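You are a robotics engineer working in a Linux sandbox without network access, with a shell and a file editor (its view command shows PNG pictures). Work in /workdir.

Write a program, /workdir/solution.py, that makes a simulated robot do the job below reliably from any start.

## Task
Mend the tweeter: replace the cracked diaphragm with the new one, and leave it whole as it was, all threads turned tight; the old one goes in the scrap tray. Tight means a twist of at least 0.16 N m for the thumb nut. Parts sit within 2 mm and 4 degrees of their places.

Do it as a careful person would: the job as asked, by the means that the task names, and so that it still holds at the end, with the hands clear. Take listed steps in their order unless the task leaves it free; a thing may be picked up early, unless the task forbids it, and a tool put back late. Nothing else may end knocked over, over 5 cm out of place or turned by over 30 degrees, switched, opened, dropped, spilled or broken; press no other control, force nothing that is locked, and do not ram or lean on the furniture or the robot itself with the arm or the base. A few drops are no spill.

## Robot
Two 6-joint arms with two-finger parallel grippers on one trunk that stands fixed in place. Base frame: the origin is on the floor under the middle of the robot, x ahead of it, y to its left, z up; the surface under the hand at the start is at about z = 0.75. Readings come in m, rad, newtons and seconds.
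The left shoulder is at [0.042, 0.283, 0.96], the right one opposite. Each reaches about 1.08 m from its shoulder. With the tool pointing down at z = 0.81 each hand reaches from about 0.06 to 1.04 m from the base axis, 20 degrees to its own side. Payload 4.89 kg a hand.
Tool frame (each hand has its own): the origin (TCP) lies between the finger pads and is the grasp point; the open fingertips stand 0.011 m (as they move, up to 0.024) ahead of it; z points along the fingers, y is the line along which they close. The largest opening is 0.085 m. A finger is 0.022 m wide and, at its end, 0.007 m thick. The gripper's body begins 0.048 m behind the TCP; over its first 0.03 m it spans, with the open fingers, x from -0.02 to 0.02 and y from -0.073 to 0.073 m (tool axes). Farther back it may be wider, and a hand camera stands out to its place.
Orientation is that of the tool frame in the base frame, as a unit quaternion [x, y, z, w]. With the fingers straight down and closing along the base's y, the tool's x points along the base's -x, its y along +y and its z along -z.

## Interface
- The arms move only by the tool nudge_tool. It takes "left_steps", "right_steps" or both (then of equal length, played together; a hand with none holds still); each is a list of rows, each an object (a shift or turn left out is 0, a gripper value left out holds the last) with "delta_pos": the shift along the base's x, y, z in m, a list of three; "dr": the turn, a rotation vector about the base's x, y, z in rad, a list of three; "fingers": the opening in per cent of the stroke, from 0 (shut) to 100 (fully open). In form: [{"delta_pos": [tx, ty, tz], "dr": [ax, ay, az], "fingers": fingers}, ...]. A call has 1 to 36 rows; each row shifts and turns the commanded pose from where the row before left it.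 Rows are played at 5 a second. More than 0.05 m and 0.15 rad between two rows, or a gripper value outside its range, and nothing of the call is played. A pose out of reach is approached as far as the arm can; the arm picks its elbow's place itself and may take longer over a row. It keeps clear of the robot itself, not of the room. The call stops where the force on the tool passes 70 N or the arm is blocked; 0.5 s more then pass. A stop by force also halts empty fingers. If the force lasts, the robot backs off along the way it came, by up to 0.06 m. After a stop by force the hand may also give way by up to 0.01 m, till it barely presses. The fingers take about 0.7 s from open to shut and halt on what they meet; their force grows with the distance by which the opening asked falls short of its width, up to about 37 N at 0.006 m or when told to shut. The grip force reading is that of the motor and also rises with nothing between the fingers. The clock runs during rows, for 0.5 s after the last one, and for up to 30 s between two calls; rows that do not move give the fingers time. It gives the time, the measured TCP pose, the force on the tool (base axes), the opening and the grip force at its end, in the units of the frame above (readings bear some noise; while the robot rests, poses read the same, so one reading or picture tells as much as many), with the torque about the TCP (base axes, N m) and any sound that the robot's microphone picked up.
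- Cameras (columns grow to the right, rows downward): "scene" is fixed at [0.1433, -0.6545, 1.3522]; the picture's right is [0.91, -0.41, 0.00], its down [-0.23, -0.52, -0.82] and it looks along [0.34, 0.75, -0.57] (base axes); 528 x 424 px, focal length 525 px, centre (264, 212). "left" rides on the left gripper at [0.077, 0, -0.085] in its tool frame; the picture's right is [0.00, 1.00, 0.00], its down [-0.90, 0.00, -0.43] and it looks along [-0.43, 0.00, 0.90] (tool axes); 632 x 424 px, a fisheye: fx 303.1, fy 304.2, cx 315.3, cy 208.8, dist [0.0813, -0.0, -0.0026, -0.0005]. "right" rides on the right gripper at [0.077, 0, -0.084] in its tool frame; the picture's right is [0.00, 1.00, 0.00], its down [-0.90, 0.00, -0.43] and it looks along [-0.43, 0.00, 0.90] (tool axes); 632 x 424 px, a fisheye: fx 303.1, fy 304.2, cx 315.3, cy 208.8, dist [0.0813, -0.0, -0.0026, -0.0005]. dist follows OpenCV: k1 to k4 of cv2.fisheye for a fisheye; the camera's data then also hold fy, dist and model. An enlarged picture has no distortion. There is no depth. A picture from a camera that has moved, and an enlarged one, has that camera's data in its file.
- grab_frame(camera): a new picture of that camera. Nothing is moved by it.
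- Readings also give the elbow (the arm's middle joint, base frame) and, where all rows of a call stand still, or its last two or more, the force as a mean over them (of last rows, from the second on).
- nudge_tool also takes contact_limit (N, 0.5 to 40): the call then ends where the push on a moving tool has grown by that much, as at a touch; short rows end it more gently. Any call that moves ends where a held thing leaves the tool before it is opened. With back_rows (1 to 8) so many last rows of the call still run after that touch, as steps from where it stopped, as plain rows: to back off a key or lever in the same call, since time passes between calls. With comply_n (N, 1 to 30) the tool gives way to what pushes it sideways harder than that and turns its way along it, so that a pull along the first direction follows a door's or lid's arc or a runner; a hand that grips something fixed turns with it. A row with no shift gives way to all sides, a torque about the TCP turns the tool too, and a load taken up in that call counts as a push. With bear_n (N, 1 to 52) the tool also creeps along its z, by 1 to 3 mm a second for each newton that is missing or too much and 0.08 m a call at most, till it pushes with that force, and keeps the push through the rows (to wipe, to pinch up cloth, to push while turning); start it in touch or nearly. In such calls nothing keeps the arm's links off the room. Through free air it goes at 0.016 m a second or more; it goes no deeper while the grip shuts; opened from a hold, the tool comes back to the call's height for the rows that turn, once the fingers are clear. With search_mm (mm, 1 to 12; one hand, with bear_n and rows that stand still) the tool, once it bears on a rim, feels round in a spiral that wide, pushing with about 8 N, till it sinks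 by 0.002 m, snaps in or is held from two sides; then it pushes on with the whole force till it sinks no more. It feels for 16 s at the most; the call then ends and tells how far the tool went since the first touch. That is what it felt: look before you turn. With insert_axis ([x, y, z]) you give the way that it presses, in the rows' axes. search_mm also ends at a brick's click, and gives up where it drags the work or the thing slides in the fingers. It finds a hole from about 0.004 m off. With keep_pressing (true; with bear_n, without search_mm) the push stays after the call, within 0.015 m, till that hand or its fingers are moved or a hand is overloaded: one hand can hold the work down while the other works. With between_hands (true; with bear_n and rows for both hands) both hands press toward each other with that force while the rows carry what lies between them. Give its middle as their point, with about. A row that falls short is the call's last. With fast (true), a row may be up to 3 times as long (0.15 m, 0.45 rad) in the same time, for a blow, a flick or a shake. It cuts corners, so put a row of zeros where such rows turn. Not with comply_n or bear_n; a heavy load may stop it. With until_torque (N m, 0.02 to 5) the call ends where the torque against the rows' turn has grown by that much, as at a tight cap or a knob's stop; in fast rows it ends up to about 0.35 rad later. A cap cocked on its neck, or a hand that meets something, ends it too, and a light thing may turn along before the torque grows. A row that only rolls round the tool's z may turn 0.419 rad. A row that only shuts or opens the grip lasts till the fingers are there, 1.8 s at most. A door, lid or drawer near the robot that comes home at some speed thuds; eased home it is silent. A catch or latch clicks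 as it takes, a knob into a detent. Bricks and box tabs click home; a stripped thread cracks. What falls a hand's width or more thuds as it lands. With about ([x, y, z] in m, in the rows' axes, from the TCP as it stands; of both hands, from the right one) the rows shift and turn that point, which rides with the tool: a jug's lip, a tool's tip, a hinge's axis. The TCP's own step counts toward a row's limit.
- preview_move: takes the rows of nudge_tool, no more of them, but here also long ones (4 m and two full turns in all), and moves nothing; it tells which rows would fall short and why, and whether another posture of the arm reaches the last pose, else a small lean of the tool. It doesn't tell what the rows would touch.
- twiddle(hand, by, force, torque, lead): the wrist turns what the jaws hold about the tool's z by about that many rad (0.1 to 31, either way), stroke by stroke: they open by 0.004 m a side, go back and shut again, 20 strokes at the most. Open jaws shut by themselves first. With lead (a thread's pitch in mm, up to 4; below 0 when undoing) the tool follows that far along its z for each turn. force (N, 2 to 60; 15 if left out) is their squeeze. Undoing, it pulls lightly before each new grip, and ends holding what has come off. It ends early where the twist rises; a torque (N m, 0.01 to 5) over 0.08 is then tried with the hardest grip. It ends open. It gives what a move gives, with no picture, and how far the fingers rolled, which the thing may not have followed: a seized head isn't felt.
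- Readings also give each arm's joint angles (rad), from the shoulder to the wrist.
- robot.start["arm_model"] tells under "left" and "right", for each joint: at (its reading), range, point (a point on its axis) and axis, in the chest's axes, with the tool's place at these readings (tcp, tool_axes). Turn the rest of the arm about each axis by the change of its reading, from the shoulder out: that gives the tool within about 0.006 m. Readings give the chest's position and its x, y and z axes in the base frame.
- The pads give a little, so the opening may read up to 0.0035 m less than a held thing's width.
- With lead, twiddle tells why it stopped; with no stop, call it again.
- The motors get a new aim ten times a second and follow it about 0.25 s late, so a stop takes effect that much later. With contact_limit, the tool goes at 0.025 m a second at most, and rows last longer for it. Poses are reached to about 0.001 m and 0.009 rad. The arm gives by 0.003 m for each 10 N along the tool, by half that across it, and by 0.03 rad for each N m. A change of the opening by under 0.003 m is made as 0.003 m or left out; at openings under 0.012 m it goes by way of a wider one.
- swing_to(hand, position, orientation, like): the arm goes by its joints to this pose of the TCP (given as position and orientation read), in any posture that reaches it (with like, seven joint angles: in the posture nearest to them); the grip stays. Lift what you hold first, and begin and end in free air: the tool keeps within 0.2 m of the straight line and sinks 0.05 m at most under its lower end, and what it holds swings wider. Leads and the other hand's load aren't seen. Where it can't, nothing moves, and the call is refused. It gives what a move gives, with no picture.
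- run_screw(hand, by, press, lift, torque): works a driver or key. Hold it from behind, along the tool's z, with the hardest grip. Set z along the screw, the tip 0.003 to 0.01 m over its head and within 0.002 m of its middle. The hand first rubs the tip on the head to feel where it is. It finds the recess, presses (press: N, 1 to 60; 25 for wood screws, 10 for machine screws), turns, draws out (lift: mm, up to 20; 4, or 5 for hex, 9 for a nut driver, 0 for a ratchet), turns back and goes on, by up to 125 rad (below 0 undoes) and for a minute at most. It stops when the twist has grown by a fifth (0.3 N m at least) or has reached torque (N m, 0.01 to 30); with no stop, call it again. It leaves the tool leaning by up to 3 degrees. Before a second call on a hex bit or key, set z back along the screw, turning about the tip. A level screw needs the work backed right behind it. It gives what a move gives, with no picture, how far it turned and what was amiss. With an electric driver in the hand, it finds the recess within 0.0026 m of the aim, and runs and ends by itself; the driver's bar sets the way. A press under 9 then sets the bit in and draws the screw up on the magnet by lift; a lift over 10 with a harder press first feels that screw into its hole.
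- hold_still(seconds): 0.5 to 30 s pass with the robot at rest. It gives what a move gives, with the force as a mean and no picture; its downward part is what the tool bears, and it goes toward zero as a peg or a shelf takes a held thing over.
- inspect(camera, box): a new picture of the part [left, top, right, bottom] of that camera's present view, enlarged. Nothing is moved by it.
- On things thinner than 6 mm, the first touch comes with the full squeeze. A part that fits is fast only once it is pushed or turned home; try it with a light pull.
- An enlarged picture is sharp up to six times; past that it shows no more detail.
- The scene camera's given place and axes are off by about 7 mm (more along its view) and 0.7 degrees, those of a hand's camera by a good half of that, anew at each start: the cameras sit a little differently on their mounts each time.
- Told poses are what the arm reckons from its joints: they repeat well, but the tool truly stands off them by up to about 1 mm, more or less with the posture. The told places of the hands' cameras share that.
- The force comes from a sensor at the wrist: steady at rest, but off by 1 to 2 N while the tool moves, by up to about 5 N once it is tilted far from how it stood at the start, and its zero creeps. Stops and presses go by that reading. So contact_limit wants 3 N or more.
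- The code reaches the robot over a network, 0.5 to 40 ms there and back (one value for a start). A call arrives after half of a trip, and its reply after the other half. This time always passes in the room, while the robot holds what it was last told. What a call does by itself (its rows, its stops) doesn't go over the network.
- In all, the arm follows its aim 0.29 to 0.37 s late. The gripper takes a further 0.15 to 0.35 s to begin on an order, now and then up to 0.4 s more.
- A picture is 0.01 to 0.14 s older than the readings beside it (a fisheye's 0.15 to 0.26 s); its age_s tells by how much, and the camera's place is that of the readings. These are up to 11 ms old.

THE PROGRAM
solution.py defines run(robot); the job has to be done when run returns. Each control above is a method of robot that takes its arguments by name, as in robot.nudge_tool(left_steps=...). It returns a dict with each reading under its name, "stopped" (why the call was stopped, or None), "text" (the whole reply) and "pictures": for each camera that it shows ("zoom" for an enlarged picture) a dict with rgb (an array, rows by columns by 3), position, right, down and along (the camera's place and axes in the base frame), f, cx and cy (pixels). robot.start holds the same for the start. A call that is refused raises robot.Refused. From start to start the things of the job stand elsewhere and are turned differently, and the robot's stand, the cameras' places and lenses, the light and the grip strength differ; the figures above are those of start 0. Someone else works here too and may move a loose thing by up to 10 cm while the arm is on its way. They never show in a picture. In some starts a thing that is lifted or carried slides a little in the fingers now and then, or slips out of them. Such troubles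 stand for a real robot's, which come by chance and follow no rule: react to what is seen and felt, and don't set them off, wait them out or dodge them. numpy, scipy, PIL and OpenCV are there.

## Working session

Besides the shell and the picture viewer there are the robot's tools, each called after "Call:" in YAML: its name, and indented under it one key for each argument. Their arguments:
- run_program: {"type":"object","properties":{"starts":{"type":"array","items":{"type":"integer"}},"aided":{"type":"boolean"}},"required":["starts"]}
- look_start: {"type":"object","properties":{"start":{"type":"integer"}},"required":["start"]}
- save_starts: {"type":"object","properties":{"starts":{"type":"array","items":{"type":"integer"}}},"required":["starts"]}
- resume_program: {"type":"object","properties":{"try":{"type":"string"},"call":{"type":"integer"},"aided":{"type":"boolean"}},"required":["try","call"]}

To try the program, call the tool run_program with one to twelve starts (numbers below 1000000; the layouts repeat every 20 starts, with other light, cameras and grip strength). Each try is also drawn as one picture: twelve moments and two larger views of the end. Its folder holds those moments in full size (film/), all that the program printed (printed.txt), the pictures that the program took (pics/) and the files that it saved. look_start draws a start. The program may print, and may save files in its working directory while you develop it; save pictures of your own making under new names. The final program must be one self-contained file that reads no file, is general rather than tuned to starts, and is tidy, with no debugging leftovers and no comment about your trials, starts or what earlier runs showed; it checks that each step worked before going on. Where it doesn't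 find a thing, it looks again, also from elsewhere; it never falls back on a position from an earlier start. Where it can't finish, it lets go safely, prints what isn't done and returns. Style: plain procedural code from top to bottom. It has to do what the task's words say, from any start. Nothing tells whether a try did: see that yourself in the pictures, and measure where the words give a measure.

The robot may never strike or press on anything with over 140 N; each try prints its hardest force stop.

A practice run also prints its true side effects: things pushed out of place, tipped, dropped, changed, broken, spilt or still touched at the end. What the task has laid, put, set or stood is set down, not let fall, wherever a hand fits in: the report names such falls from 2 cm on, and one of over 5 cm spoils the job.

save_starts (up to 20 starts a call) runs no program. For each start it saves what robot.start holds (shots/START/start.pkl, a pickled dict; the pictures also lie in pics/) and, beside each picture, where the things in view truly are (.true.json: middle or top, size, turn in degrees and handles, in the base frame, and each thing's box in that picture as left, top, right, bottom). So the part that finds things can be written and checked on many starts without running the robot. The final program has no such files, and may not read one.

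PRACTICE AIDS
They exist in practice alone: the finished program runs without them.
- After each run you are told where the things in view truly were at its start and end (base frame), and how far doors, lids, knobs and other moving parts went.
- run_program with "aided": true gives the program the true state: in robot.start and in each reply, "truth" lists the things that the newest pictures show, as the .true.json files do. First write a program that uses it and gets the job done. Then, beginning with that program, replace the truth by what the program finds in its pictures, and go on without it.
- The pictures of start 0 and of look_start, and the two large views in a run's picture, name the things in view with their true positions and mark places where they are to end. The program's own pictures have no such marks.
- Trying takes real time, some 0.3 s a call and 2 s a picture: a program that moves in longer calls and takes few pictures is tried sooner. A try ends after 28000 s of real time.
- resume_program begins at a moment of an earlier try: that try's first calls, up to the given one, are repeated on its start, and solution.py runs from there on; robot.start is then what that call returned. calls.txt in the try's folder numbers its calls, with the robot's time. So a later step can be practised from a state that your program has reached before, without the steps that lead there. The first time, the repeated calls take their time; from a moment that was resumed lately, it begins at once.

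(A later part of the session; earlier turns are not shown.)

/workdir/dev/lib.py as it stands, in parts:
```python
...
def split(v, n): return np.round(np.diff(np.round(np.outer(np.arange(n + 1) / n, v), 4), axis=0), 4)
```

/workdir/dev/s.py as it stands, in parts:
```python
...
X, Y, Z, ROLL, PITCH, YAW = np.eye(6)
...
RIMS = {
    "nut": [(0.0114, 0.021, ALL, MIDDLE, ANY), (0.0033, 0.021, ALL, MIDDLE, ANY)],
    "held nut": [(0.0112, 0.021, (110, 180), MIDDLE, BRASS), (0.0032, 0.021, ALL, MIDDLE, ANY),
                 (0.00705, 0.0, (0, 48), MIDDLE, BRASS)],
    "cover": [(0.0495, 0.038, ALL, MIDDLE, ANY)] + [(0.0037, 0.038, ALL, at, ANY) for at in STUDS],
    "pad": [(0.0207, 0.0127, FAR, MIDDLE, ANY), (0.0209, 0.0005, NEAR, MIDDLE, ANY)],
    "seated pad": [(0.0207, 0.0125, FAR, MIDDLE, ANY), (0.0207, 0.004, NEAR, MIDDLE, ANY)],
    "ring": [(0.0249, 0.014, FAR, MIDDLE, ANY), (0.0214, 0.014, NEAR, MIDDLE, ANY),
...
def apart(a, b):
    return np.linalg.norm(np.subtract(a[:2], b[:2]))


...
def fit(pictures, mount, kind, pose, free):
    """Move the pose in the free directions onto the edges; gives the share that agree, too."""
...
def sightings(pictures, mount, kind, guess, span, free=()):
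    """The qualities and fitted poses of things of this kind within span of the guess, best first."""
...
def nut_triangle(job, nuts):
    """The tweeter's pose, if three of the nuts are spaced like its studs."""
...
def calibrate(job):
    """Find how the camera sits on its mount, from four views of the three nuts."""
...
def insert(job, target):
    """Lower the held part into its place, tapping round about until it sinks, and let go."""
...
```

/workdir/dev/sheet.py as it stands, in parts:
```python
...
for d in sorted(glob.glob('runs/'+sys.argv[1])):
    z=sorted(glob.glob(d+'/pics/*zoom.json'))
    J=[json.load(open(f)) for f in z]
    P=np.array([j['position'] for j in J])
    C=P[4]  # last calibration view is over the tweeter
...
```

View /workdir/pics/events031.png

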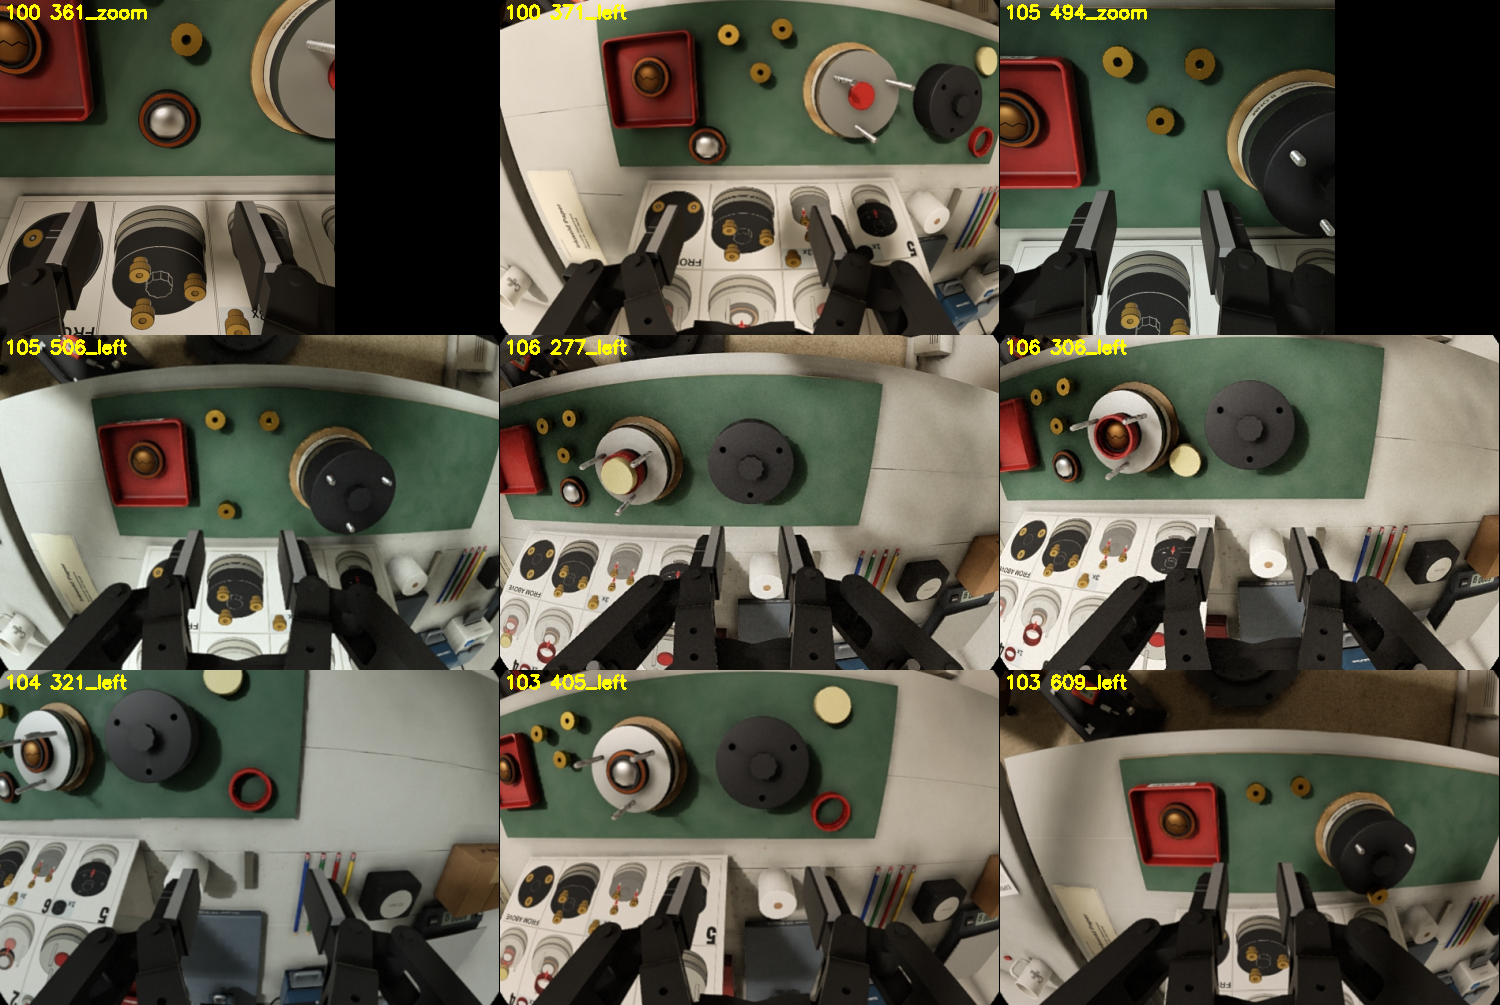

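Call:
run_program:
  starts: [110,111,112,113,114,115,116,117,118,119]

```text
start 110: the program ran to its end; ended at 1132 s after 775 calls; force stops 0; side effects: none; picture: runs/032_start110/film.png
truly, at the start (base frame, m): new diaphragm middle [0.387, 0.002, 0.768], turned -90.0 degrees; tweeter cover middle [0.342, 0.13, 0.822], turned -90.0 degrees; thumb nut middle [0.379, 0.13, 0.846], turned -90.0 degrees; thumb nut middle [0.324, 0.162, 0.846], turned -90.0 degrees; thumb nut middle [0.324, 0.098, 0.846], turned -90.0 degrees; scrap tray top [0.327, -0.115, 0.764], turned -90.0 degrees; heavy stapler lever middle [0.787, 0.335, 0.954], turned to -0.0 degrees (shut 0.0, open 32.0); tweeter leaflet middle [0.56, 0.037, 0.881], turned -90.0 degrees; adding machine zero key middle [0.679, -0.101, 0.781], slid to -0.0 (shut 0.0, open 0.003); adding machine total key middle [0.679, -0.129, 0.781], slid to -0.0 (shut 0.0, open 0.003); adding machine two key middle [0.706, -0.101, 0.787], slid to -0.0 (shut 0.0, open 0.003); adding machine three key middle [0.706, -0.129, 0.787], slid to -0.0 (shut 0.0, open 0.003); adding machine one key middle [0.706, -0.073, 0.787], slid to -0.0 (shut 0.0, open 0.003); adding machine plus key middle [0.706, -0.157, 0.787], slid to -0.0 (shut 0.0, open 0.003); adding machine five key middle [0.733, -0.101, 0.793], slid to -0.0 (shut 0.0, open 0.003); adding machine six key middle [0.733, -0.129, 0.793], slid to -0.0 (shut 0.0, open 0.003)
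truly, at the end (base frame, m): tweeter cover middle [0.343, 0.13, 0.822], turned -89.0 degrees; thumb nut middle [0.379, 0.13, 0.846], turned 160.0 degrees; thumb nut middle [0.324, 0.163, 0.846], turned 175.0 degrees; thumb nut middle [0.323, 0.099, 0.846], turned -138.0 degrees; cracked diaphragm middle [0.323, -0.116, 0.772], turned -89.0 degrees; scrap tray top [0.327, -0.115, 0.764], turned -90.0 degrees; scrap tray middle [0.327, -0.115, 0.772], turned -90.0 degrees; tweeter leaflet middle [0.56, 0.037, 0.881], turned -90.0 degrees; wad of receipts middle [0.38, -0.67, 0.754], turned -76.0 degrees; letter middle [0.568, -0.35, 0.752], turned -178.0 degrees; letter middle [0.568, -0.35, 0.751], turned 180.0 degrees; tweeter magnet middle [0.342, 0.13, 0.804], turned -91.0 degrees; repair work board middle [0.342, 0.13, 0.758], turned -90.0 degrees; tax form middle [0.285, -0.72, 0.756], its own corners [[0.121, -0.66, 0.735], [0.186, -0.866, 0.751], [0.451, -0.78, 0.758], [0.384, -0.574, 0.758]], 100% lying open
truly, parts that move: heavy stapler lever turns from 0 (shut) to 32 (open) degrees: -0 at the start, -0 to -0 on the way, -0 at the end; adding machine zero key slides from 0 (shut) to 3 (open) mm: -0 at the start, -0 to -0 on the way, -0 at the end; adding machine total key slides from 0 (shut) to 3 (open) mm: -0 at the start, -0 to -0 on the way, -0 at the end; adding machine two key slides from 0 (shut) to 3 (open) mm: -0 at the start, -0 to -0 on the way, -0 at the end; adding machine three key slides from 0 (shut) to 3 (open) mm: -0 at the start, -0 to -0 on the way, -0 at the end; adding machine one key slides from 0 (shut) to 3 (open) mm: -0 at the start, -0 to -0 on the way, -0 at the end; adding machine plus key slides from 0 (shut) to 3 (open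) mm: -0 at the start, -0 to -0 on the way, -0 at the end; adding machine five key slides from 0 (shut) to 3 (open) mm: -0 at the start, -0 to -0 on the way, -0 at the end
The tweeter is mended.

start 111: the program ran to its end; ended at 1135 s after 747 calls; force stops 0; side effects: none; picture: runs/032_start111/film.png
truly, at the start (base frame, m): new diaphragm middle [0.387, 0.002, 0.768], turned -90.0 degrees; tweeter cover middle [0.342, 0.13, 0.822], turned -90.0 degrees; thumb nut middle [0.379, 0.13, 0.846], turned -90.0 degrees; thumb nut middle [0.324, 0.162, 0.846], turned -90.0 degrees; thumb nut middle [0.324, 0.098, 0.846], turned -90.0 degrees; scrap tray top [0.327, -0.115, 0.764], turned -90.0 degrees; adding machine three key middle [0.706, -0.129, 0.787], slid to -0.0 (shut 0.0, open 0.003); adding machine plus key middle [0.706, -0.157, 0.787], slid to -0.0 (shut 0.0, open 0.003); adding machine six key middle [0.733, -0.129, 0.793], slid to -0.0 (shut 0.0, open 0.003); adding machine total key middle [0.679, -0.129, 0.781], slid to -0.0 (shut 0.0, open 0.003); adding machine two key middle [0.706, -0.101, 0.787], slid to -0.0 (shut 0.0, open 0.003); adding machine minus key middle [0.733, -0.157, 0.793], slid to -0.0 (shut 0.0, open 0.003); adding machine five key middle [0.733, -0.101, 0.793], slid to -0.0 (shut 0.0, open 0.003); adding machine zero key middle [0.679, -0.101, 0.781], slid to -0.0 (shut 0.0, open 0.003); adding machine nine key middle [0.761, -0.129, 0.799], slid to -0.0 (shut 0.0, open 0.003); adding machine clear key middle [0.761, -0.157, 0.799], slid to -0.0 (shut 0.0, open 0.003)
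truly, at the end (base frame, m): tweeter cover middle [0.342, 0.131, 0.822], turned -90.0 degrees; thumb nut middle [0.378, 0.13, 0.846], turned 176.0 degrees; thumb nut middle [0.323, 0.163, 0.846], turned -161.0 degrees; thumb nut middle [0.322, 0.099, 0.846], turned -173.0 degrees; cracked diaphragm middle [0.32, -0.115, 0.772], turned -90.0 degrees; scrap tray top [0.327, -0.115, 0.764], turned -90.0 degrees; scrap tray middle [0.327, -0.115, 0.772], turned -90.0 degrees; tweeter leaflet middle [0.551, -0.018, 0.881], turned -93.0 degrees; wad of receipts middle [0.38, -0.67, 0.754], turned -76.0 degrees; letter middle [0.568, -0.35, 0.752], turned -178.0 degrees; letter middle [0.568, -0.35, 0.751], turned 180.0 degrees; tweeter magnet middle [0.341, 0.131, 0.804], turned -90.0 degrees; repair work board middle [0.342, 0.13, 0.758], turned -90.0 degrees; tax form middle [0.285, -0.72, 0.756], its own corners [[0.121, -0.66, 0.735], [0.186, -0.866, 0.751], [0.451, -0.78, 0.758], [0.384, -0.574, 0.758]], 100% lying open
truly, parts that move: adding machine three key slides from 0 (shut) to 3 (open) mm: -0 at the start, -0 to -0 on the way, -0 at the end; adding machine plus key slides from 0 (shut) to 3 (open) mm: -0 at the start, -0 to -0 on the way, -0 at the end; adding machine six key slides from 0 (shut) to 3 (open) mm: -0 at the start, -0 to -0 on the way, -0 at the end; adding machine total key slides from 0 (shut) to 3 (open) mm: -0 at the start, -0 to -0 on the way, -0 at the end; adding machine two key slides from 0 (shut) to 3 (open) mm: -0 at the start, -0 to -0 on the way, -0 at the end; adding machine minus key slides from 0 (shut) to 3 (open) mm: -0 at the start, -0 to -0 on the way, -0 at the end; adding machine five key slides from 0 (shut) to 3 (open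) mm: -0 at the start, -0 to -0 on the way, -0 at the end; adding machine zero key slides from 0 (shut) to 3 (open) mm: -0 at the start, -0 to -0 on the way, -0 at the end
The tweeter is mended.

start 112: the program ran to its end; ended at 1116 s after 759 calls; force stops 0; side effects: none; picture: runs/032_start112/film.png
truly, at the start (base frame, m): new diaphragm middle [0.387, -0.098, 0.768], turned -90.0 degrees; tweeter cover middle [0.342, 0.03, 0.822], turned -90.0 degrees; thumb nut middle [0.379, 0.03, 0.846], turned -90.0 degrees; thumb nut middle [0.324, 0.062, 0.846], turned -90.0 degrees; thumb nut middle [0.324, -0.002, 0.846], turned -90.0 degrees; scrap tray top [0.327, -0.215, 0.764], turned -90.0 degrees; heavy stapler lever middle [0.787, 0.235, 0.954], turned to -0.0 degrees (shut 0.0, open 32.0); hole punch lever middle [0.829, 0.015, 0.929], turned to -0.0 degrees (shut 0.0, open 34.0); paper roll middle [0.525, 0.205, 0.778], turned 180.0 degrees; tweeter leaflet middle [0.559, -0.072, 0.881], turned -89.0 degrees; adding machine plus key middle [0.706, -0.257, 0.787], slid to -0.0 (shut 0.0, open 0.003); adding machine total key middle [0.679, -0.229, 0.781], slid to -0.0 (shut 0.0, open 0.003); adding machine three key middle [0.706, -0.229, 0.787], slid to -0.0 (shut 0.0, open 0.003); adding machine minus key middle [0.733, -0.257, 0.793], slid to -0.0 (shut 0.0, open 0.003); letter middle [0.568, -0.45, 0.752], turned -178.0 degrees; letter middle [0.568, -0.45, 0.751], turned -180.0 degrees
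truly, at the end (base frame, m): tweeter cover middle [0.343, 0.03, 0.822], turned -91.0 degrees; thumb nut middle [0.378, 0.029, 0.846], turned 160.0 degrees; thumb nut middle [0.323, 0.062, 0.846], turned 174.0 degrees; thumb nut middle [0.323, -0.002, 0.846], turned 177.0 degrees; cracked diaphragm middle [0.32, -0.215, 0.772], turned -90.0 degrees; scrap tray top [0.327, -0.215, 0.764], turned -90.0 degrees; scrap tray middle [0.327, -0.215, 0.772], turned -90.0 degrees; tweeter leaflet middle [0.559, -0.072, 0.881], turned -89.0 degrees; letter middle [0.568, -0.45, 0.752], turned -178.0 degrees; letter middle [0.568, -0.45, 0.751], turned -180.0 degrees; tweeter magnet middle [0.341, 0.03, 0.804], turned -91.0 degrees; repair work board middle [0.342, 0.03, 0.758], turned -90.0 degrees
truly, parts that move: heavy stapler lever turns from 0 (shut) to 32 (open) degrees: -0 at the start, -0 to -0 on the way, -0 at the end; hole punch lever turns from 0 (shut) to 34 (open) degrees: -0 at the start, -0 to -0 on the way, -0 at the end; adding machine plus key slides from 0 (shut) to 3 (open) mm: -0 at the start, -0 to -0 on the way, -0 at the end; adding machine total key slides from 0 (shut) to 3 (open) mm: -0 at the start, -0 to -0 on the way, -0 at the end; adding machine three key slides from 0 (shut) to 3 (open) mm: -0 at the start, -0 to -0 on the way, -0 at the end; adding machine minus key slides from 0 (shut) to 3 (open) mm: -0 at the start, -0 to -0 on the way, -0 at the end; adding machine zero key slides from 0 (shut) to 3 (open) mm: -0 at the start, -0 to -0 on the way, -0 at the end; adding machine six key slides from 0 (shut) to 3 (open) mm: -0 at the start, -0 to -0 on the way, -0 at the end
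The tweeter is mended.

start 113: the program ran to its end; ended at 1182 s after 802 calls; force stops 0; side effects: none; picture: runs/032_start113/film.png
truly, at the start (base frame, m): new diaphragm middle [0.387, 0.002, 0.768], turned -90.0 degrees; tweeter cover middle [0.342, 0.13, 0.822], turned -90.0 degrees; thumb nut middle [0.379, 0.13, 0.846], turned -90.0 degrees; thumb nut middle [0.324, 0.162, 0.846], turned -90.0 degrees; thumb nut middle [0.324, 0.098, 0.846], turned -90.0 degrees; scrap tray top [0.327, -0.115, 0.764], turned -90.0 degrees; paper roll middle [0.525, 0.305, 0.778], turned 180.0 degrees; staple strip middle [0.53, 0.39, 0.755], turned -90.0 degrees; pencil middle [0.59, 0.475, 0.753], turned -90.0 degrees; tweeter leaflet middle [0.563, -0.005, 0.881], turned -89.0 degrees; heavy stapler lever middle [0.787, 0.335, 0.954], turned to -0.0 degrees (shut 0.0, open 32.0); pencil middle [0.59, 0.499, 0.753], turned -90.0 degrees; pencil middle [0.59, 0.523, 0.753], turned -90.0 degrees; pencil middle [0.59, 0.547, 0.753], turned -90.0 degrees; adding machine minus key middle [0.733, -0.157, 0.793], slid to -0.0 (shut 0.0, open 0.003); adding machine six key middle [0.733, -0.129, 0.793], slid to -0.0 (shut 0.0, open 0.003)
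truly, at the end (base frame, m): tweeter cover middle [0.342, 0.13, 0.822], turned -91.0 degrees; thumb nut middle [0.379, 0.13, 0.846], turned -140.0 degrees; thumb nut middle [0.324, 0.162, 0.846], turned -146.0 degrees; thumb nut middle [0.323, 0.098, 0.846], turned -123.0 degrees; cracked diaphragm middle [0.321, -0.114, 0.772], turned -90.0 degrees; scrap tray top [0.327, -0.115, 0.764], turned -90.0 degrees; scrap tray middle [0.327, -0.115, 0.772], turned -90.0 degrees; tweeter leaflet middle [0.563, -0.005, 0.881], turned -89.0 degrees; wad of receipts middle [0.38, -0.67, 0.754], turned -76.0 degrees; letter middle [0.568, -0.35, 0.752], turned -178.0 degrees; letter middle [0.568, -0.35, 0.751], turned 180.0 degrees; tweeter magnet middle [0.342, 0.13, 0.804], turned -91.0 degrees; repair work board middle [0.342, 0.13, 0.758], turned -90.0 degrees; tax form middle [0.285, -0.72, 0.756], its own corners [[0.121, -0.66, 0.735], [0.186, -0.866, 0.751], [0.451, -0.78, 0.758], [0.384, -0.574, 0.758]], 100% lying open
truly, parts that move: heavy stapler lever turns from 0 (shut) to 32 (open) degrees: -0 at the start, -0 to -0 on the way, -0 at the end; adding machine minus key slides from 0 (shut) to 3 (open) mm: -0 at the start, -0 to -0 on the way, -0 at the end; adding machine six key slides from 0 (shut) to 3 (open) mm: -0 at the start, -0 to -0 on the way, -0 at the end; adding machine five key slides from 0 (shut) to 3 (open) mm: -0 at the start, -0 to -0 on the way, -0 at the end; adding machine clear key slides from 0 (shut) to 3 (open) mm: -0 at the start, -0 to -0 on the way, -0 at the end; adding machine nine key slides from 0 (shut) to 3 (open) mm: -0 at the start, -0 to -0 on the way, -0 at the end; adding machine four key slides from 0 (shut) to 3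 (open) mm: -0 at the start, -0 to -0 on the way, -0 at the end; adding machine seven key slides from 0 (shut) to 3 (open) mm: -0 at the start, -0 to -0 on the way, -0 at the end
The tweeter is mended.

start 114: the program ran to its end; ended at 1178 s after 824 calls; force stops 0; side effects: none; picture: runs/032_start114/film.png
truly, at the start (base frame, m): new diaphragm middle [0.387, 0.002, 0.768], turned -90.0 degrees; tweeter cover middle [0.342, 0.13, 0.822], turned -90.0 degrees; thumb nut middle [0.379, 0.13, 0.846], turned -90.0 degrees; thumb nut middle [0.324, 0.162, 0.846], turned -90.0 degrees; thumb nut middle [0.324, 0.098, 0.846], turned -90.0 degrees; scrap tray top [0.327, -0.115, 0.764], turned -90.0 degrees; heavy stapler lever middle [0.787, 0.335, 0.954], turned to -0.0 degrees (shut 0.0, open 32.0); paper roll middle [0.525, 0.305, 0.778], turned 180.0 degrees; staple strip middle [0.53, 0.39, 0.755], turned -90.0 degrees; tweeter leaflet middle [0.548, 0.011, 0.881], turned -90.0 degrees; pencil middle [0.59, 0.475, 0.753], turned -90.0 degrees; adding machine minus key middle [0.733, -0.157, 0.793], slid to -0.0 (shut 0.0, open 0.003); adding machine six key middle [0.733, -0.129, 0.793], slid to -0.0 (shut 0.0, open 0.003); pencil middle [0.59, 0.499, 0.753], turned -90.0 degrees; adding machine five key middle [0.733, -0.101, 0.793], slid to -0.0 (shut 0.0, open 0.003); adding machine clear key middle [0.761, -0.157, 0.799], slid to -0.0 (shut 0.0, open 0.003)
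truly, at the end (base frame, m): tweeter cover middle [0.343, 0.131, 0.822], turned -90.0 degrees; thumb nut middle [0.379, 0.13, 0.846], turned 162.0 degrees; thumb nut middle [0.324, 0.163, 0.846], turned 175.0 degrees; thumb nut middle [0.324, 0.099, 0.846], turned 176.0 degrees; cracked diaphragm middle [0.324, -0.116, 0.772], turned -91.0 degrees; scrap tray top [0.327, -0.115, 0.764], turned -90.0 degrees; scrap tray middle [0.327, -0.115, 0.772], turned -90.0 degrees; tweeter leaflet middle [0.548, 0.011, 0.881], turned -90.0 degrees; wad of receipts middle [0.38, -0.67, 0.754], turned -76.0 degrees; letter middle [0.568, -0.35, 0.752], turned -178.0 degrees; letter middle [0.568, -0.35, 0.751], turned 180.0 degrees; tweeter magnet middle [0.342, 0.131, 0.804], turned -90.0 degrees; repair work board middle [0.342, 0.13, 0.758], turned -90.0 degrees; tax form middle [0.285, -0.72, 0.756], its own corners [[0.121, -0.66, 0.735], [0.186, -0.866, 0.751], [0.451, -0.78, 0.758], [0.384, -0.574, 0.758]], 100% lying open
truly, parts that move: heavy stapler lever turns from 0 (shut) to 32 (open) degrees: -0 at the start, -0 to -0 on the way, -0 at the end; adding machine minus key slides from 0 (shut) to 3 (open) mm: -0 at the start, -0 to -0 on the way, -0 at the end; adding machine six key slides from 0 (shut) to 3 (open) mm: -0 at the start, -0 to -0 on the way, -0 at the end; adding machine five key slides from 0 (shut) to 3 (open) mm: -0 at the start, -0 to -0 on the way, -0 at the end; adding machine clear key slides from 0 (shut) to 3 (open) mm: -0 at the start, -0 to -0 on the way, -0 at the end; adding machine nine key slides from 0 (shut) to 3 (open) mm: -0 at the start, -0 to -0 on the way, -0 at the end; adding machine four key slides from 0 (shut) to 3 (open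) mm: -0 at the start, -0 to -0 on the way, -0 at the end; adding machine eight key slides from 0 (shut) to 3 (open) mm: -0 at the start, -0 to -0 on the way, -0 at the end
fit the ring: the fingers did not close on it
The tweeter is mended.

start 115: the program ran to its end; ended at 1140 s after 749 calls; force stops 0; side effects: none; picture: runs/032_start115/film.png
truly, at the start (base frame, m): new diaphragm middle [0.387, 0.052, 0.768], turned -90.0 degrees; tweeter cover middle [0.342, 0.18, 0.822], turned -90.0 degrees; thumb nut middle [0.379, 0.18, 0.846], turned -90.0 degrees; thumb nut middle [0.324, 0.212, 0.846], turned -90.0 degrees; thumb nut middle [0.324, 0.148, 0.846], turned -90.0 degrees; scrap tray top [0.327, -0.065, 0.764], turned -90.0 degrees; tweeter leaflet middle [0.55, 0.09, 0.881], turned -90.0 degrees; paper roll middle [0.525, 0.355, 0.778], turned 180.0 degrees; heavy stapler lever middle [0.787, 0.385, 0.954], turned to -0.0 degrees (shut 0.0, open 32.0); adding machine middle [0.782, -0.065, 0.781], turned -90.0 degrees; staple strip middle [0.53, 0.44, 0.755], turned -90.0 degrees; scrap tray middle [0.327, -0.065, 0.772], turned -90.0 degrees; hole punch lever middle [0.829, 0.164, 0.929], turned to -0.0 degrees (shut 0.0, open 34.0); pencil middle [0.59, 0.525, 0.753], turned -90.0 degrees; letter middle [0.568, -0.3, 0.752], turned -178.0 degrees; letter middle [0.568, -0.3, 0.751], turned 180.0 degrees
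truly, at the end (base frame, m): tweeter cover middle [0.341, 0.179, 0.822], turned -90.0 degrees; thumb nut middle [0.379, 0.179, 0.846], turned 177.0 degrees; thumb nut middle [0.323, 0.211, 0.846], turned 180.0 degrees; thumb nut middle [0.323, 0.147, 0.846], turned 175.0 degrees; cracked diaphragm middle [0.32, -0.065, 0.772], turned -90.0 degrees; scrap tray top [0.327, -0.065, 0.764], turned -90.0 degrees; scrap tray middle [0.327, -0.065, 0.772], turned -90.0 degrees; wad of receipts middle [0.38, -0.62, 0.754], turned -76.0 degrees; tweeter leaflet middle [0.55, 0.09, 0.881], turned -90.0 degrees; tweeter magnet middle [0.342, 0.179, 0.804], turned -90.0 degrees; tax form middle [0.285, -0.67, 0.756], its own corners [[0.121, -0.61, 0.735], [0.186, -0.816, 0.751], [0.451, -0.73, 0.758], [0.384, -0.524, 0.758]], 100% lying open; letter middle [0.568, -0.3, 0.752], turned -178.0 degrees; letter middle [0.568, -0.3, 0.751], turned 180.0 degrees; repair work board middle [0.342, 0.18, 0.758], turned -90.0 degrees
truly, parts that move: heavy stapler lever turns from 0 (shut) to 32 (open) degrees: -0 at the start, -0 to -0 on the way, -0 at the end; hole punch lever turns from 0 (shut) to 34 (open) degrees: -0 at the start, -0 to -0 on the way, -0 at the end; hole punch chad tray slides from 0 (shut) to 120 (open) mm: 0 at the start, 0 to 0 on the way, 0 at the end
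The tweeter is mended.

start 116: the program ran to its end; ended at 1159 s after 791 calls; force stops 0; side effects: none; picture: runs/032_start116/film.png
truly, at the start (base frame, m): new diaphragm middle [0.437, 0.102, 0.768], turned -90.0 degrees; tweeter cover middle [0.392, 0.23, 0.822], turned -90.0 degrees; thumb nut middle [0.429, 0.23, 0.846], turned -90.0 degrees; thumb nut middle [0.374, 0.262, 0.846], turned -90.0 degrees; thumb nut middle [0.374, 0.198, 0.846], turned -90.0 degrees; scrap tray top [0.377, -0.015, 0.764], turned -90.0 degrees; paper roll middle [0.575, 0.405, 0.778], turned 180.0 degrees; staple strip middle [0.58, 0.49, 0.755], turned -90.0 degrees; pencil middle [0.64, 0.575, 0.753], turned -90.0 degrees; pencil middle [0.64, 0.599, 0.753], turned -90.0 degrees; tweeter leaflet middle [0.606, 0.148, 0.881], turned -90.0 degrees; pencil middle [0.64, 0.623, 0.753], turned -90.0 degrees; scrap tray middle [0.377, -0.015, 0.772], turned -90.0 degrees; heavy stapler lever middle [0.837, 0.435, 0.954], turned to -0.0 degrees (shut 0.0, open 32.0); pencil middle [0.64, 0.647, 0.753], turned -90.0 degrees; label cassette middle [0.62, 0.72, 0.774], turned -90.0 degrees
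truly, at the end (base frame, m): tweeter cover middle [0.391, 0.23, 0.822], turned -91.0 degrees; thumb nut middle [0.428, 0.229, 0.846], turned 114.0 degrees; thumb nut middle [0.374, 0.262, 0.846], turned 130.0 degrees; thumb nut middle [0.372, 0.198, 0.846], turned 177.0 degrees; cracked diaphragm middle [0.37, -0.015, 0.772], turned -90.0 degrees; scrap tray top [0.377, -0.015, 0.764], turned -90.0 degrees; scrap tray middle [0.377, -0.015, 0.772], turned -90.0 degrees; wad of receipts middle [0.43, -0.57, 0.754], turned -76.0 degrees; tax form middle [0.335, -0.62, 0.756], its own corners [[0.171, -0.56, 0.735], [0.236, -0.766, 0.751], [0.501, -0.68, 0.758], [0.434, -0.474, 0.758]], 100% lying open; tweeter leaflet middle [0.606, 0.148, 0.881], turned -90.0 degrees; tweeter magnet middle [0.391, 0.229, 0.804], turned -91.0 degrees; repair work board middle [0.392, 0.23, 0.758], turned -90.0 degrees
truly, parts that move: heavy stapler lever turns from 0 (shut) to 32 (open) degrees: -0 at the start, -0 to -0 on the way, -0 at the end; adding machine total key slides from 0 (shut) to 3 (open) mm: -0 at the start, -0 to -0 on the way, -0 at the end; adding machine two key slides from 0 (shut) to 3 (open) mm: -0 at the start, -0 to -0 on the way, -0 at the end; adding machine three key slides from 0 (shut) to 3 (open) mm: -0 at the start, -0 to -0 on the way, -0 at the end; adding machine plus key slides from 0 (shut) to 3 (open) mm: -0 at the start, -0 to -0 on the way, -0 at the end; adding machine five key slides from 0 (shut) to 3 (open) mm: -0 at the start, -0 to -0 on the way, -0 at the end
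screw on nut 2: the fingers did not close on it
The tweeter is mended.

start 117: the program ran to its end; ended at 1129 s after 743 calls; force stops 0; side effects: none; picture: runs/032_start117/film.png
truly, at the start (base frame, m): new diaphragm middle [0.487, -0.048, 0.768], turned -90.0 degrees; tweeter cover middle [0.442, 0.08, 0.822], turned -90.0 degrees; thumb nut middle [0.479, 0.08, 0.846], turned -90.0 degrees; thumb nut middle [0.424, 0.112, 0.846], turned -90.0 degrees; thumb nut middle [0.424, 0.048, 0.846], turned -90.0 degrees; scrap tray top [0.427, -0.165, 0.764], turned -90.0 degrees; heavy stapler lever middle [0.887, 0.285, 0.954], turned to -0.0 degrees (shut 0.0, open 32.0); paper roll middle [0.625, 0.255, 0.778], turned 180.0 degrees; staple strip middle [0.63, 0.34, 0.755], turned -90.0 degrees; pencil middle [0.69, 0.425, 0.753], turned -90.0 degrees; pencil middle [0.69, 0.449, 0.753], turned -90.0 degrees; pencil middle [0.69, 0.473, 0.753], turned -90.0 degrees; pencil middle [0.69, 0.497, 0.753], turned -90.0 degrees; label printer print key middle [0.863, 0.545, 0.836], slid to -0.0 (shut 0.0, open 0.003); label cassette middle [0.67, 0.57, 0.774], turned -90.0 degrees; tweeter leaflet middle [0.661, -0.002, 0.881], turned -91.0 degrees
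truly, at the end (base frame, m): tweeter cover middle [0.442, 0.08, 0.822], turned -91.0 degrees; thumb nut middle [0.478, 0.08, 0.846], turned 178.0 degrees; thumb nut middle [0.423, 0.112, 0.846], turned -129.0 degrees; thumb nut middle [0.423, 0.048, 0.846], turned -148.0 degrees; cracked diaphragm middle [0.418, -0.166, 0.772], turned -89.0 degrees; scrap tray top [0.427, -0.165, 0.764], turned -90.0 degrees; scrap tray middle [0.427, -0.165, 0.772], turned -90.0 degrees; tweeter leaflet middle [0.661, -0.002, 0.881], turned -91.0 degrees; tweeter magnet middle [0.441, 0.08, 0.804], turned -91.0 degrees; repair work board middle [0.442, 0.08, 0.758], turned -90.0 degrees; wad of receipts middle [0.48, -0.72, 0.754], turned -76.0 degrees; letter middle [0.668, -0.4, 0.752], turned -178.0 degrees; letter middle [0.668, -0.4, 0.751], turned 180.0 degrees
truly, parts that move: heavy stapler lever turns from 0 (shut) to 32 (open) degrees: -0 at the start, -0 to -0 on the way, -0 at the end; label printer print key slides from 0 (shut) to 3 (open) mm: -0 at the start, -0 to -0 on the way, -0 at the end; adding machine zero key slides from 0 (shut) to 3 (open) mm: -0 at the start, -0 to -0 on the way, -0 at the end; adding machine one key slides from 0 (shut) to 3 (open) mm: -0 at the start, -0 to -0 on the way, -0 at the end; adding machine total key slides from 0 (shut) to 3 (open) mm: -0 at the start, -0 to -0 on the way, -0 at the end; adding machine two key slides from 0 (shut) to 3 (open) mm: -0 at the start, -0 to -0 on the way, -0 at the end; adding machine three key slides from 0 (shut) to 3 (open) mm: -0 at the start, -0 to -0 on the way, -0 at the end; adding machine plus key slides from 0 (shut) to 3 (open) mm: -0 at the start, -0 to -0 on the way, -0 at the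 end
The tweeter is mended.

start 118: the program ran to its end; ended at 1125 s after 737 calls; force stops 0; side effects: none; picture: runs/032_start118/film.png
truly, at the start (base frame, m): new diaphragm middle [0.487, 0.102, 0.768], turned -90.0 degrees; tweeter cover middle [0.442, 0.23, 0.822], turned -90.0 degrees; thumb nut middle [0.479, 0.23, 0.846], turned -90.0 degrees; thumb nut middle [0.424, 0.262, 0.846], turned -90.0 degrees; thumb nut middle [0.424, 0.198, 0.846], turned -90.0 degrees; scrap tray top [0.427, -0.015, 0.764], turned -90.0 degrees; tweeter leaflet middle [0.658, 0.133, 0.881], turned -92.0 degrees; paper roll middle [0.625, 0.405, 0.778], turned 180.0 degrees; scrap tray middle [0.427, -0.015, 0.772], turned -90.0 degrees; staple strip middle [0.63, 0.49, 0.755], turned -90.0 degrees; heavy stapler lever middle [0.887, 0.435, 0.954], turned to -0.0 degrees (shut 0.0, open 32.0); pencil middle [0.69, 0.575, 0.753], turned -90.0 degrees; pencil middle [0.69, 0.599, 0.753], turned -90.0 degrees; pencil middle [0.69, 0.623, 0.753], turned -90.0 degrees; pencil middle [0.69, 0.647, 0.753], turned -90.0 degrees; tweeter magnet middle [0.442, 0.23, 0.804], turned -90.0 degrees
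truly, at the end (base frame, m): tweeter cover middle [0.442, 0.229, 0.822], turned -90.0 degrees; thumb nut middle [0.478, 0.229, 0.846], turned 113.0 degrees; thumb nut middle [0.423, 0.261, 0.846], turned 132.0 degrees; thumb nut middle [0.422, 0.197, 0.846], turned 177.0 degrees; cracked diaphragm middle [0.421, -0.016, 0.772], turned -90.0 degrees; scrap tray top [0.427, -0.015, 0.764], turned -90.0 degrees; scrap tray middle [0.427, -0.015, 0.772], turned -90.0 degrees; wad of receipts middle [0.48, -0.57, 0.754], turned -76.0 degrees; tax form middle [0.385, -0.62, 0.756], its own corners [[0.221, -0.56, 0.735], [0.286, -0.766, 0.751], [0.551, -0.68, 0.758], [0.484, -0.474, 0.758]], 100% lying open; tweeter leaflet middle [0.658, 0.133, 0.881], turned -92.0 degrees; tweeter magnet middle [0.441, 0.229, 0.804], turned -91.0 degrees; repair work board middle [0.442, 0.23, 0.758], turned -90.0 degrees
truly, parts that move: heavy stapler lever turns from 0 (shut) to 32 (open) degrees: -0 at the start, -0 to -0 on the way, -0 at the end; hole punch chad tray slides from 0 (shut) to 120 (open) mm: 0 at the start, 0 to 0 on the way, 0 at the end; hole punch lever turns from 0 (shut) to 34 (open) degrees: -0 at the start, -0 to -0 on the way, -0 at the end
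The tweeter is mended.

start 119: the program ran to its end; ended at 1226 s after 837 calls; force stops 0; side effects: none; picture: runs/032_start119/film.png
truly, at the start (base frame, m): new diaphragm middle [0.387, -0.048, 0.768], turned -90.0 degrees; tweeter cover middle [0.342, 0.08, 0.822], turned -90.0 degrees; thumb nut middle [0.379, 0.08, 0.846], turned -90.0 degrees; thumb nut middle [0.324, 0.112, 0.846], turned -90.0 degrees; thumb nut middle [0.324, 0.048, 0.846], turned -90.0 degrees; scrap tray top [0.327, -0.165, 0.764], turned -90.0 degrees; tweeter leaflet middle [0.552, -0.046, 0.881], turned -93.0 degrees; heavy stapler lever middle [0.787, 0.285, 0.954], turned to -0.0 degrees (shut 0.0, open 32.0); paper roll middle [0.525, 0.255, 0.778], turned 180.0 degrees; staple strip middle [0.53, 0.34, 0.755], turned -90.0 degrees; adding machine zero key middle [0.679, -0.151, 0.781], slid to -0.0 (shut 0.0, open 0.003); adding machine total key middle [0.679, -0.179, 0.781], slid to -0.0 (shut 0.0, open 0.003); adding machine two key middle [0.706, -0.151, 0.787], slid to -0.0 (shut 0.0, open 0.003); adding machine one key middle [0.706, -0.123, 0.787], slid to -0.0 (shut 0.0, open 0.003); adding machine three key middle [0.706, -0.179, 0.787], slid to -0.0 (shut 0.0, open 0.003); pencil middle [0.59, 0.425, 0.753], turned -90.0 degrees
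truly, at the end (base frame, m): tweeter cover middle [0.343, 0.082, 0.822], turned -89.0 degrees; thumb nut middle [0.38, 0.081, 0.846], turned -140.0 degrees; thumb nut middle [0.325, 0.114, 0.846], turned 175.0 degrees; thumb nut middle [0.324, 0.05, 0.846], turned 174.0 degrees; cracked diaphragm middle [0.324, -0.165, 0.772], turned -90.0 degrees; scrap tray top [0.327, -0.165, 0.764], turned -90.0 degrees; scrap tray middle [0.327, -0.165, 0.772], turned -90.0 degrees; tweeter leaflet middle [0.552, -0.046, 0.881], turned -93.0 degrees; letter middle [0.568, -0.4, 0.752], turned -178.0 degrees; letter middle [0.568, -0.4, 0.751], turned 180.0 degrees; tweeter magnet middle [0.343, 0.081, 0.804], turned -91.0 degrees; wad of receipts middle [0.38, -0.72, 0.754], turned -76.0 degrees; repair work board middle [0.343, 0.08, 0.758], turned -90.0 degrees
truly, parts that move: heavy stapler lever turns from 0 (shut) to 32 (open) degrees: -0 at the start, -0 to -0 on the way, -0 at the end; adding machine zero key slides from 0 (shut) to 3 (open) mm: -0 at the start, -0 to -0 on the way, -0 at the end; adding machine total key slides from 0 (shut) to 3 (open) mm: -0 at the start, -0 to -0 on the way, -0 at the end; adding machine two key slides from 0 (shut) to 3 (open) mm: -0 at the start, -0 to -0 on the way, -0 at the end; adding machine one key slides from 0 (shut) to 3 (open) mm: -0 at the start, -0 to -0 on the way, -0 at the end; adding machine three key slides from 0 (shut) to 3 (open) mm: -0 at the start, -0 to -0 on the way, -0 at the end; adding machine five key slides from 0 (shut) to 3 (open) mm: -0 at the start, -0 to -0 on the way, -0 at the end; adding machine four key slides from 0 (shut) to 3 (open) mm: -0 at the start, -0 to -0 on the way, -0 at the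 end
screw on nut 1: the fingers did not close on it
The tweeter is mended.
```

```bash
cd /workdir; cmp solution.py dev/s.py && cmp solution.py runs/032_start119/solution.py && echo same; python dev/sheet.py '032_*' layers032.png >/dev/null; cat > dev/measure.py <<'E'
import sys, glob, json
sys.path.insert(0,'dev')
import s
from s import *
def load(f):
    j=json.load(open(f)); j={k:(np.array(v) if isinstance(v,list) else v) for k,v in j.items()}
    j['rgb']=cv2.imread(f.replace('.json','.png'))[:,:,::-1].copy(); return j
for d in sorted(glob.glob('runs/'+sys.argv[1])):
    z=sorted(glob.glob(d+'/pics/*zoom.json')); P=np.array([json.load(open(f))['position'] for f in z]); C=P[4]
    job=SimpleNamespace(mount=np.zeros(6),floor=0.7595,tweeter=np.r_[C[0]+0.077,C[1],0.7595,0,0,0])
    it=iter(z[1:5]); s.travel=lambda *a,**k:None; s.close_look=lambda job:load(next(it)); s.calibrate(job)
    pairs=[i for i in range(len(z)-1) if abs(P[i+1,1]-P[i,1]-0.07)<0.004 and abs(P[i+1,0]-P[i,0])<0.004 and abs((P[i,1]+P[i+1,1])/2-C[1])<0.006 and abs(P[i,0]-C[0])<0.006][-4:]
    out=[]
    for i,(kind,h) in zip(pairs,[('new diaphragm',.038),('ring',.048),('seated pad',.058)]):
        pics=[load(z[i]),load(z[i+1])]
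        m=sightings(pics,job.mount,'magnet',job.tweeter,0.01,[Z])[0][1]
        p=sightings(pics,job.mount,kind,job.tweeter+h*Z,0.008,[Z,ROLL,PITCH])[0][1]
        out.append(f"{kind.split()[-1]} {apart(p,m)*1e3:.1f}mm dz{(p[2]-m[2]-h)*1e3:+.1f} {np.degrees(np.linalg.norm(p[3:5])):.1f}deg")
    # cover against the three nuts, in the last close-up of the first nut
    i=max(i for i in range(len(z)) if abs(P[i,0]-C[0]-0.037)<0.005 and abs(P[i,1]-C[1])<0.005)
    pic=[load(z[i])]
    nuts=sightings(pic,job.mount,'nut',job.tweeter+0.076*Z,0.06)
    t=nut_triangle(job,[p for _,p in nuts])
    s.RIMS['lid']=s.RIMS['cover'][:1]; q,c=fit(pic,job.mount,'lid',np.r_[t[:2],job.floor+0.038,0,0,0],[X,Y])
    print(d[-3:],' | '.join(out),f'| cover {apart(c,t)*1e3:.1f}mm q{q:.2f}')
E
python dev/measure.py '03[12]_*'
```

```text
same
100 diaphragm 0.5mm dz+0.4 0.9deg | ring 0.4mm dz-0.1 0.3deg | pad 1.2mm dz-0.4 4.3deg | cover 0.5mm q0.71
101 diaphragm 0.3mm dz+0.4 2.3deg | ring 0.5mm dz-0.2 2.3deg | pad 0.8mm dz+0.5 1.5deg | cover 0.5mm q0.61
102 diaphragm 0.7mm dz-0.4 2.1deg | ring 0.7mm dz-0.1 1.4deg | pad 1.1mm dz+0.0 1.0deg | cover 0.5mm q0.72
103 diaphragm 0.5mm dz-0.3 1.7deg | ring 0.6mm dz+0.0 3.2deg | pad 1.8mm dz+1.6 10.3deg | cover 0.1mm q0.65
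104 diaphragm 0.9mm dz-1.1 2.7deg | ring 0.4mm dz-0.6 2.3deg | pad 1.0mm dz-0.0 4.4deg | cover 0.5mm q0.64
105 diaphragm 0.7mm dz-0.2 2.3deg | ring 0.1mm dz+0.4 3.2deg | pad 1.2mm dz+0.4 0.3deg | cover 0.6mm q0.63
106 diaphragm 0.7mm dz+0.0 3.0deg | ring 0.6mm dz+0.2 2.5deg | pad 1.3mm dz+0.4 1.1deg | cover 0.5mm q0.72
107 diaphragm 0.4mm dz+0.3 3.0deg | ring 0.9mm dz-0.3 1.5deg | pad 1.7mm dz+0.3 0.7deg | cover 0.2mm q0.69
108 diaphragm 0.5mm dz+0.4 2.6deg | ring 0.5mm dz-0.4 3.0deg | pad 1.0mm dz+0.1 2.7deg | cover 0.8mm q0.60
109 diaphragm 0.8mm dz+0.4 2.8deg | ring 0.5mm dz+0.4 3.1deg | pad 1.5mm dz+0.2 1.1deg | cover 0.6mm q0.65
110 diaphragm 0.6mm dz-0.1 2.9deg | ring 1.0mm dz-0.9 3.3deg | pad 1.3mm dz+0.0 3.8deg | cover 0.5mm q0.59Traceback (most recent call last):
  File "/workdir/dev/measure.py", line 24, in <module>
    s.RIMS['lid']=s.RIMS['cover'][:1]; q,c=fit(pic,job.mount,'lid',np.r_[t[:2],job.floor+0.038,0,0,0],[X,Y])
                                                                         ~^^^^
TypeError: 'NoneType' object is not subscriptable
```

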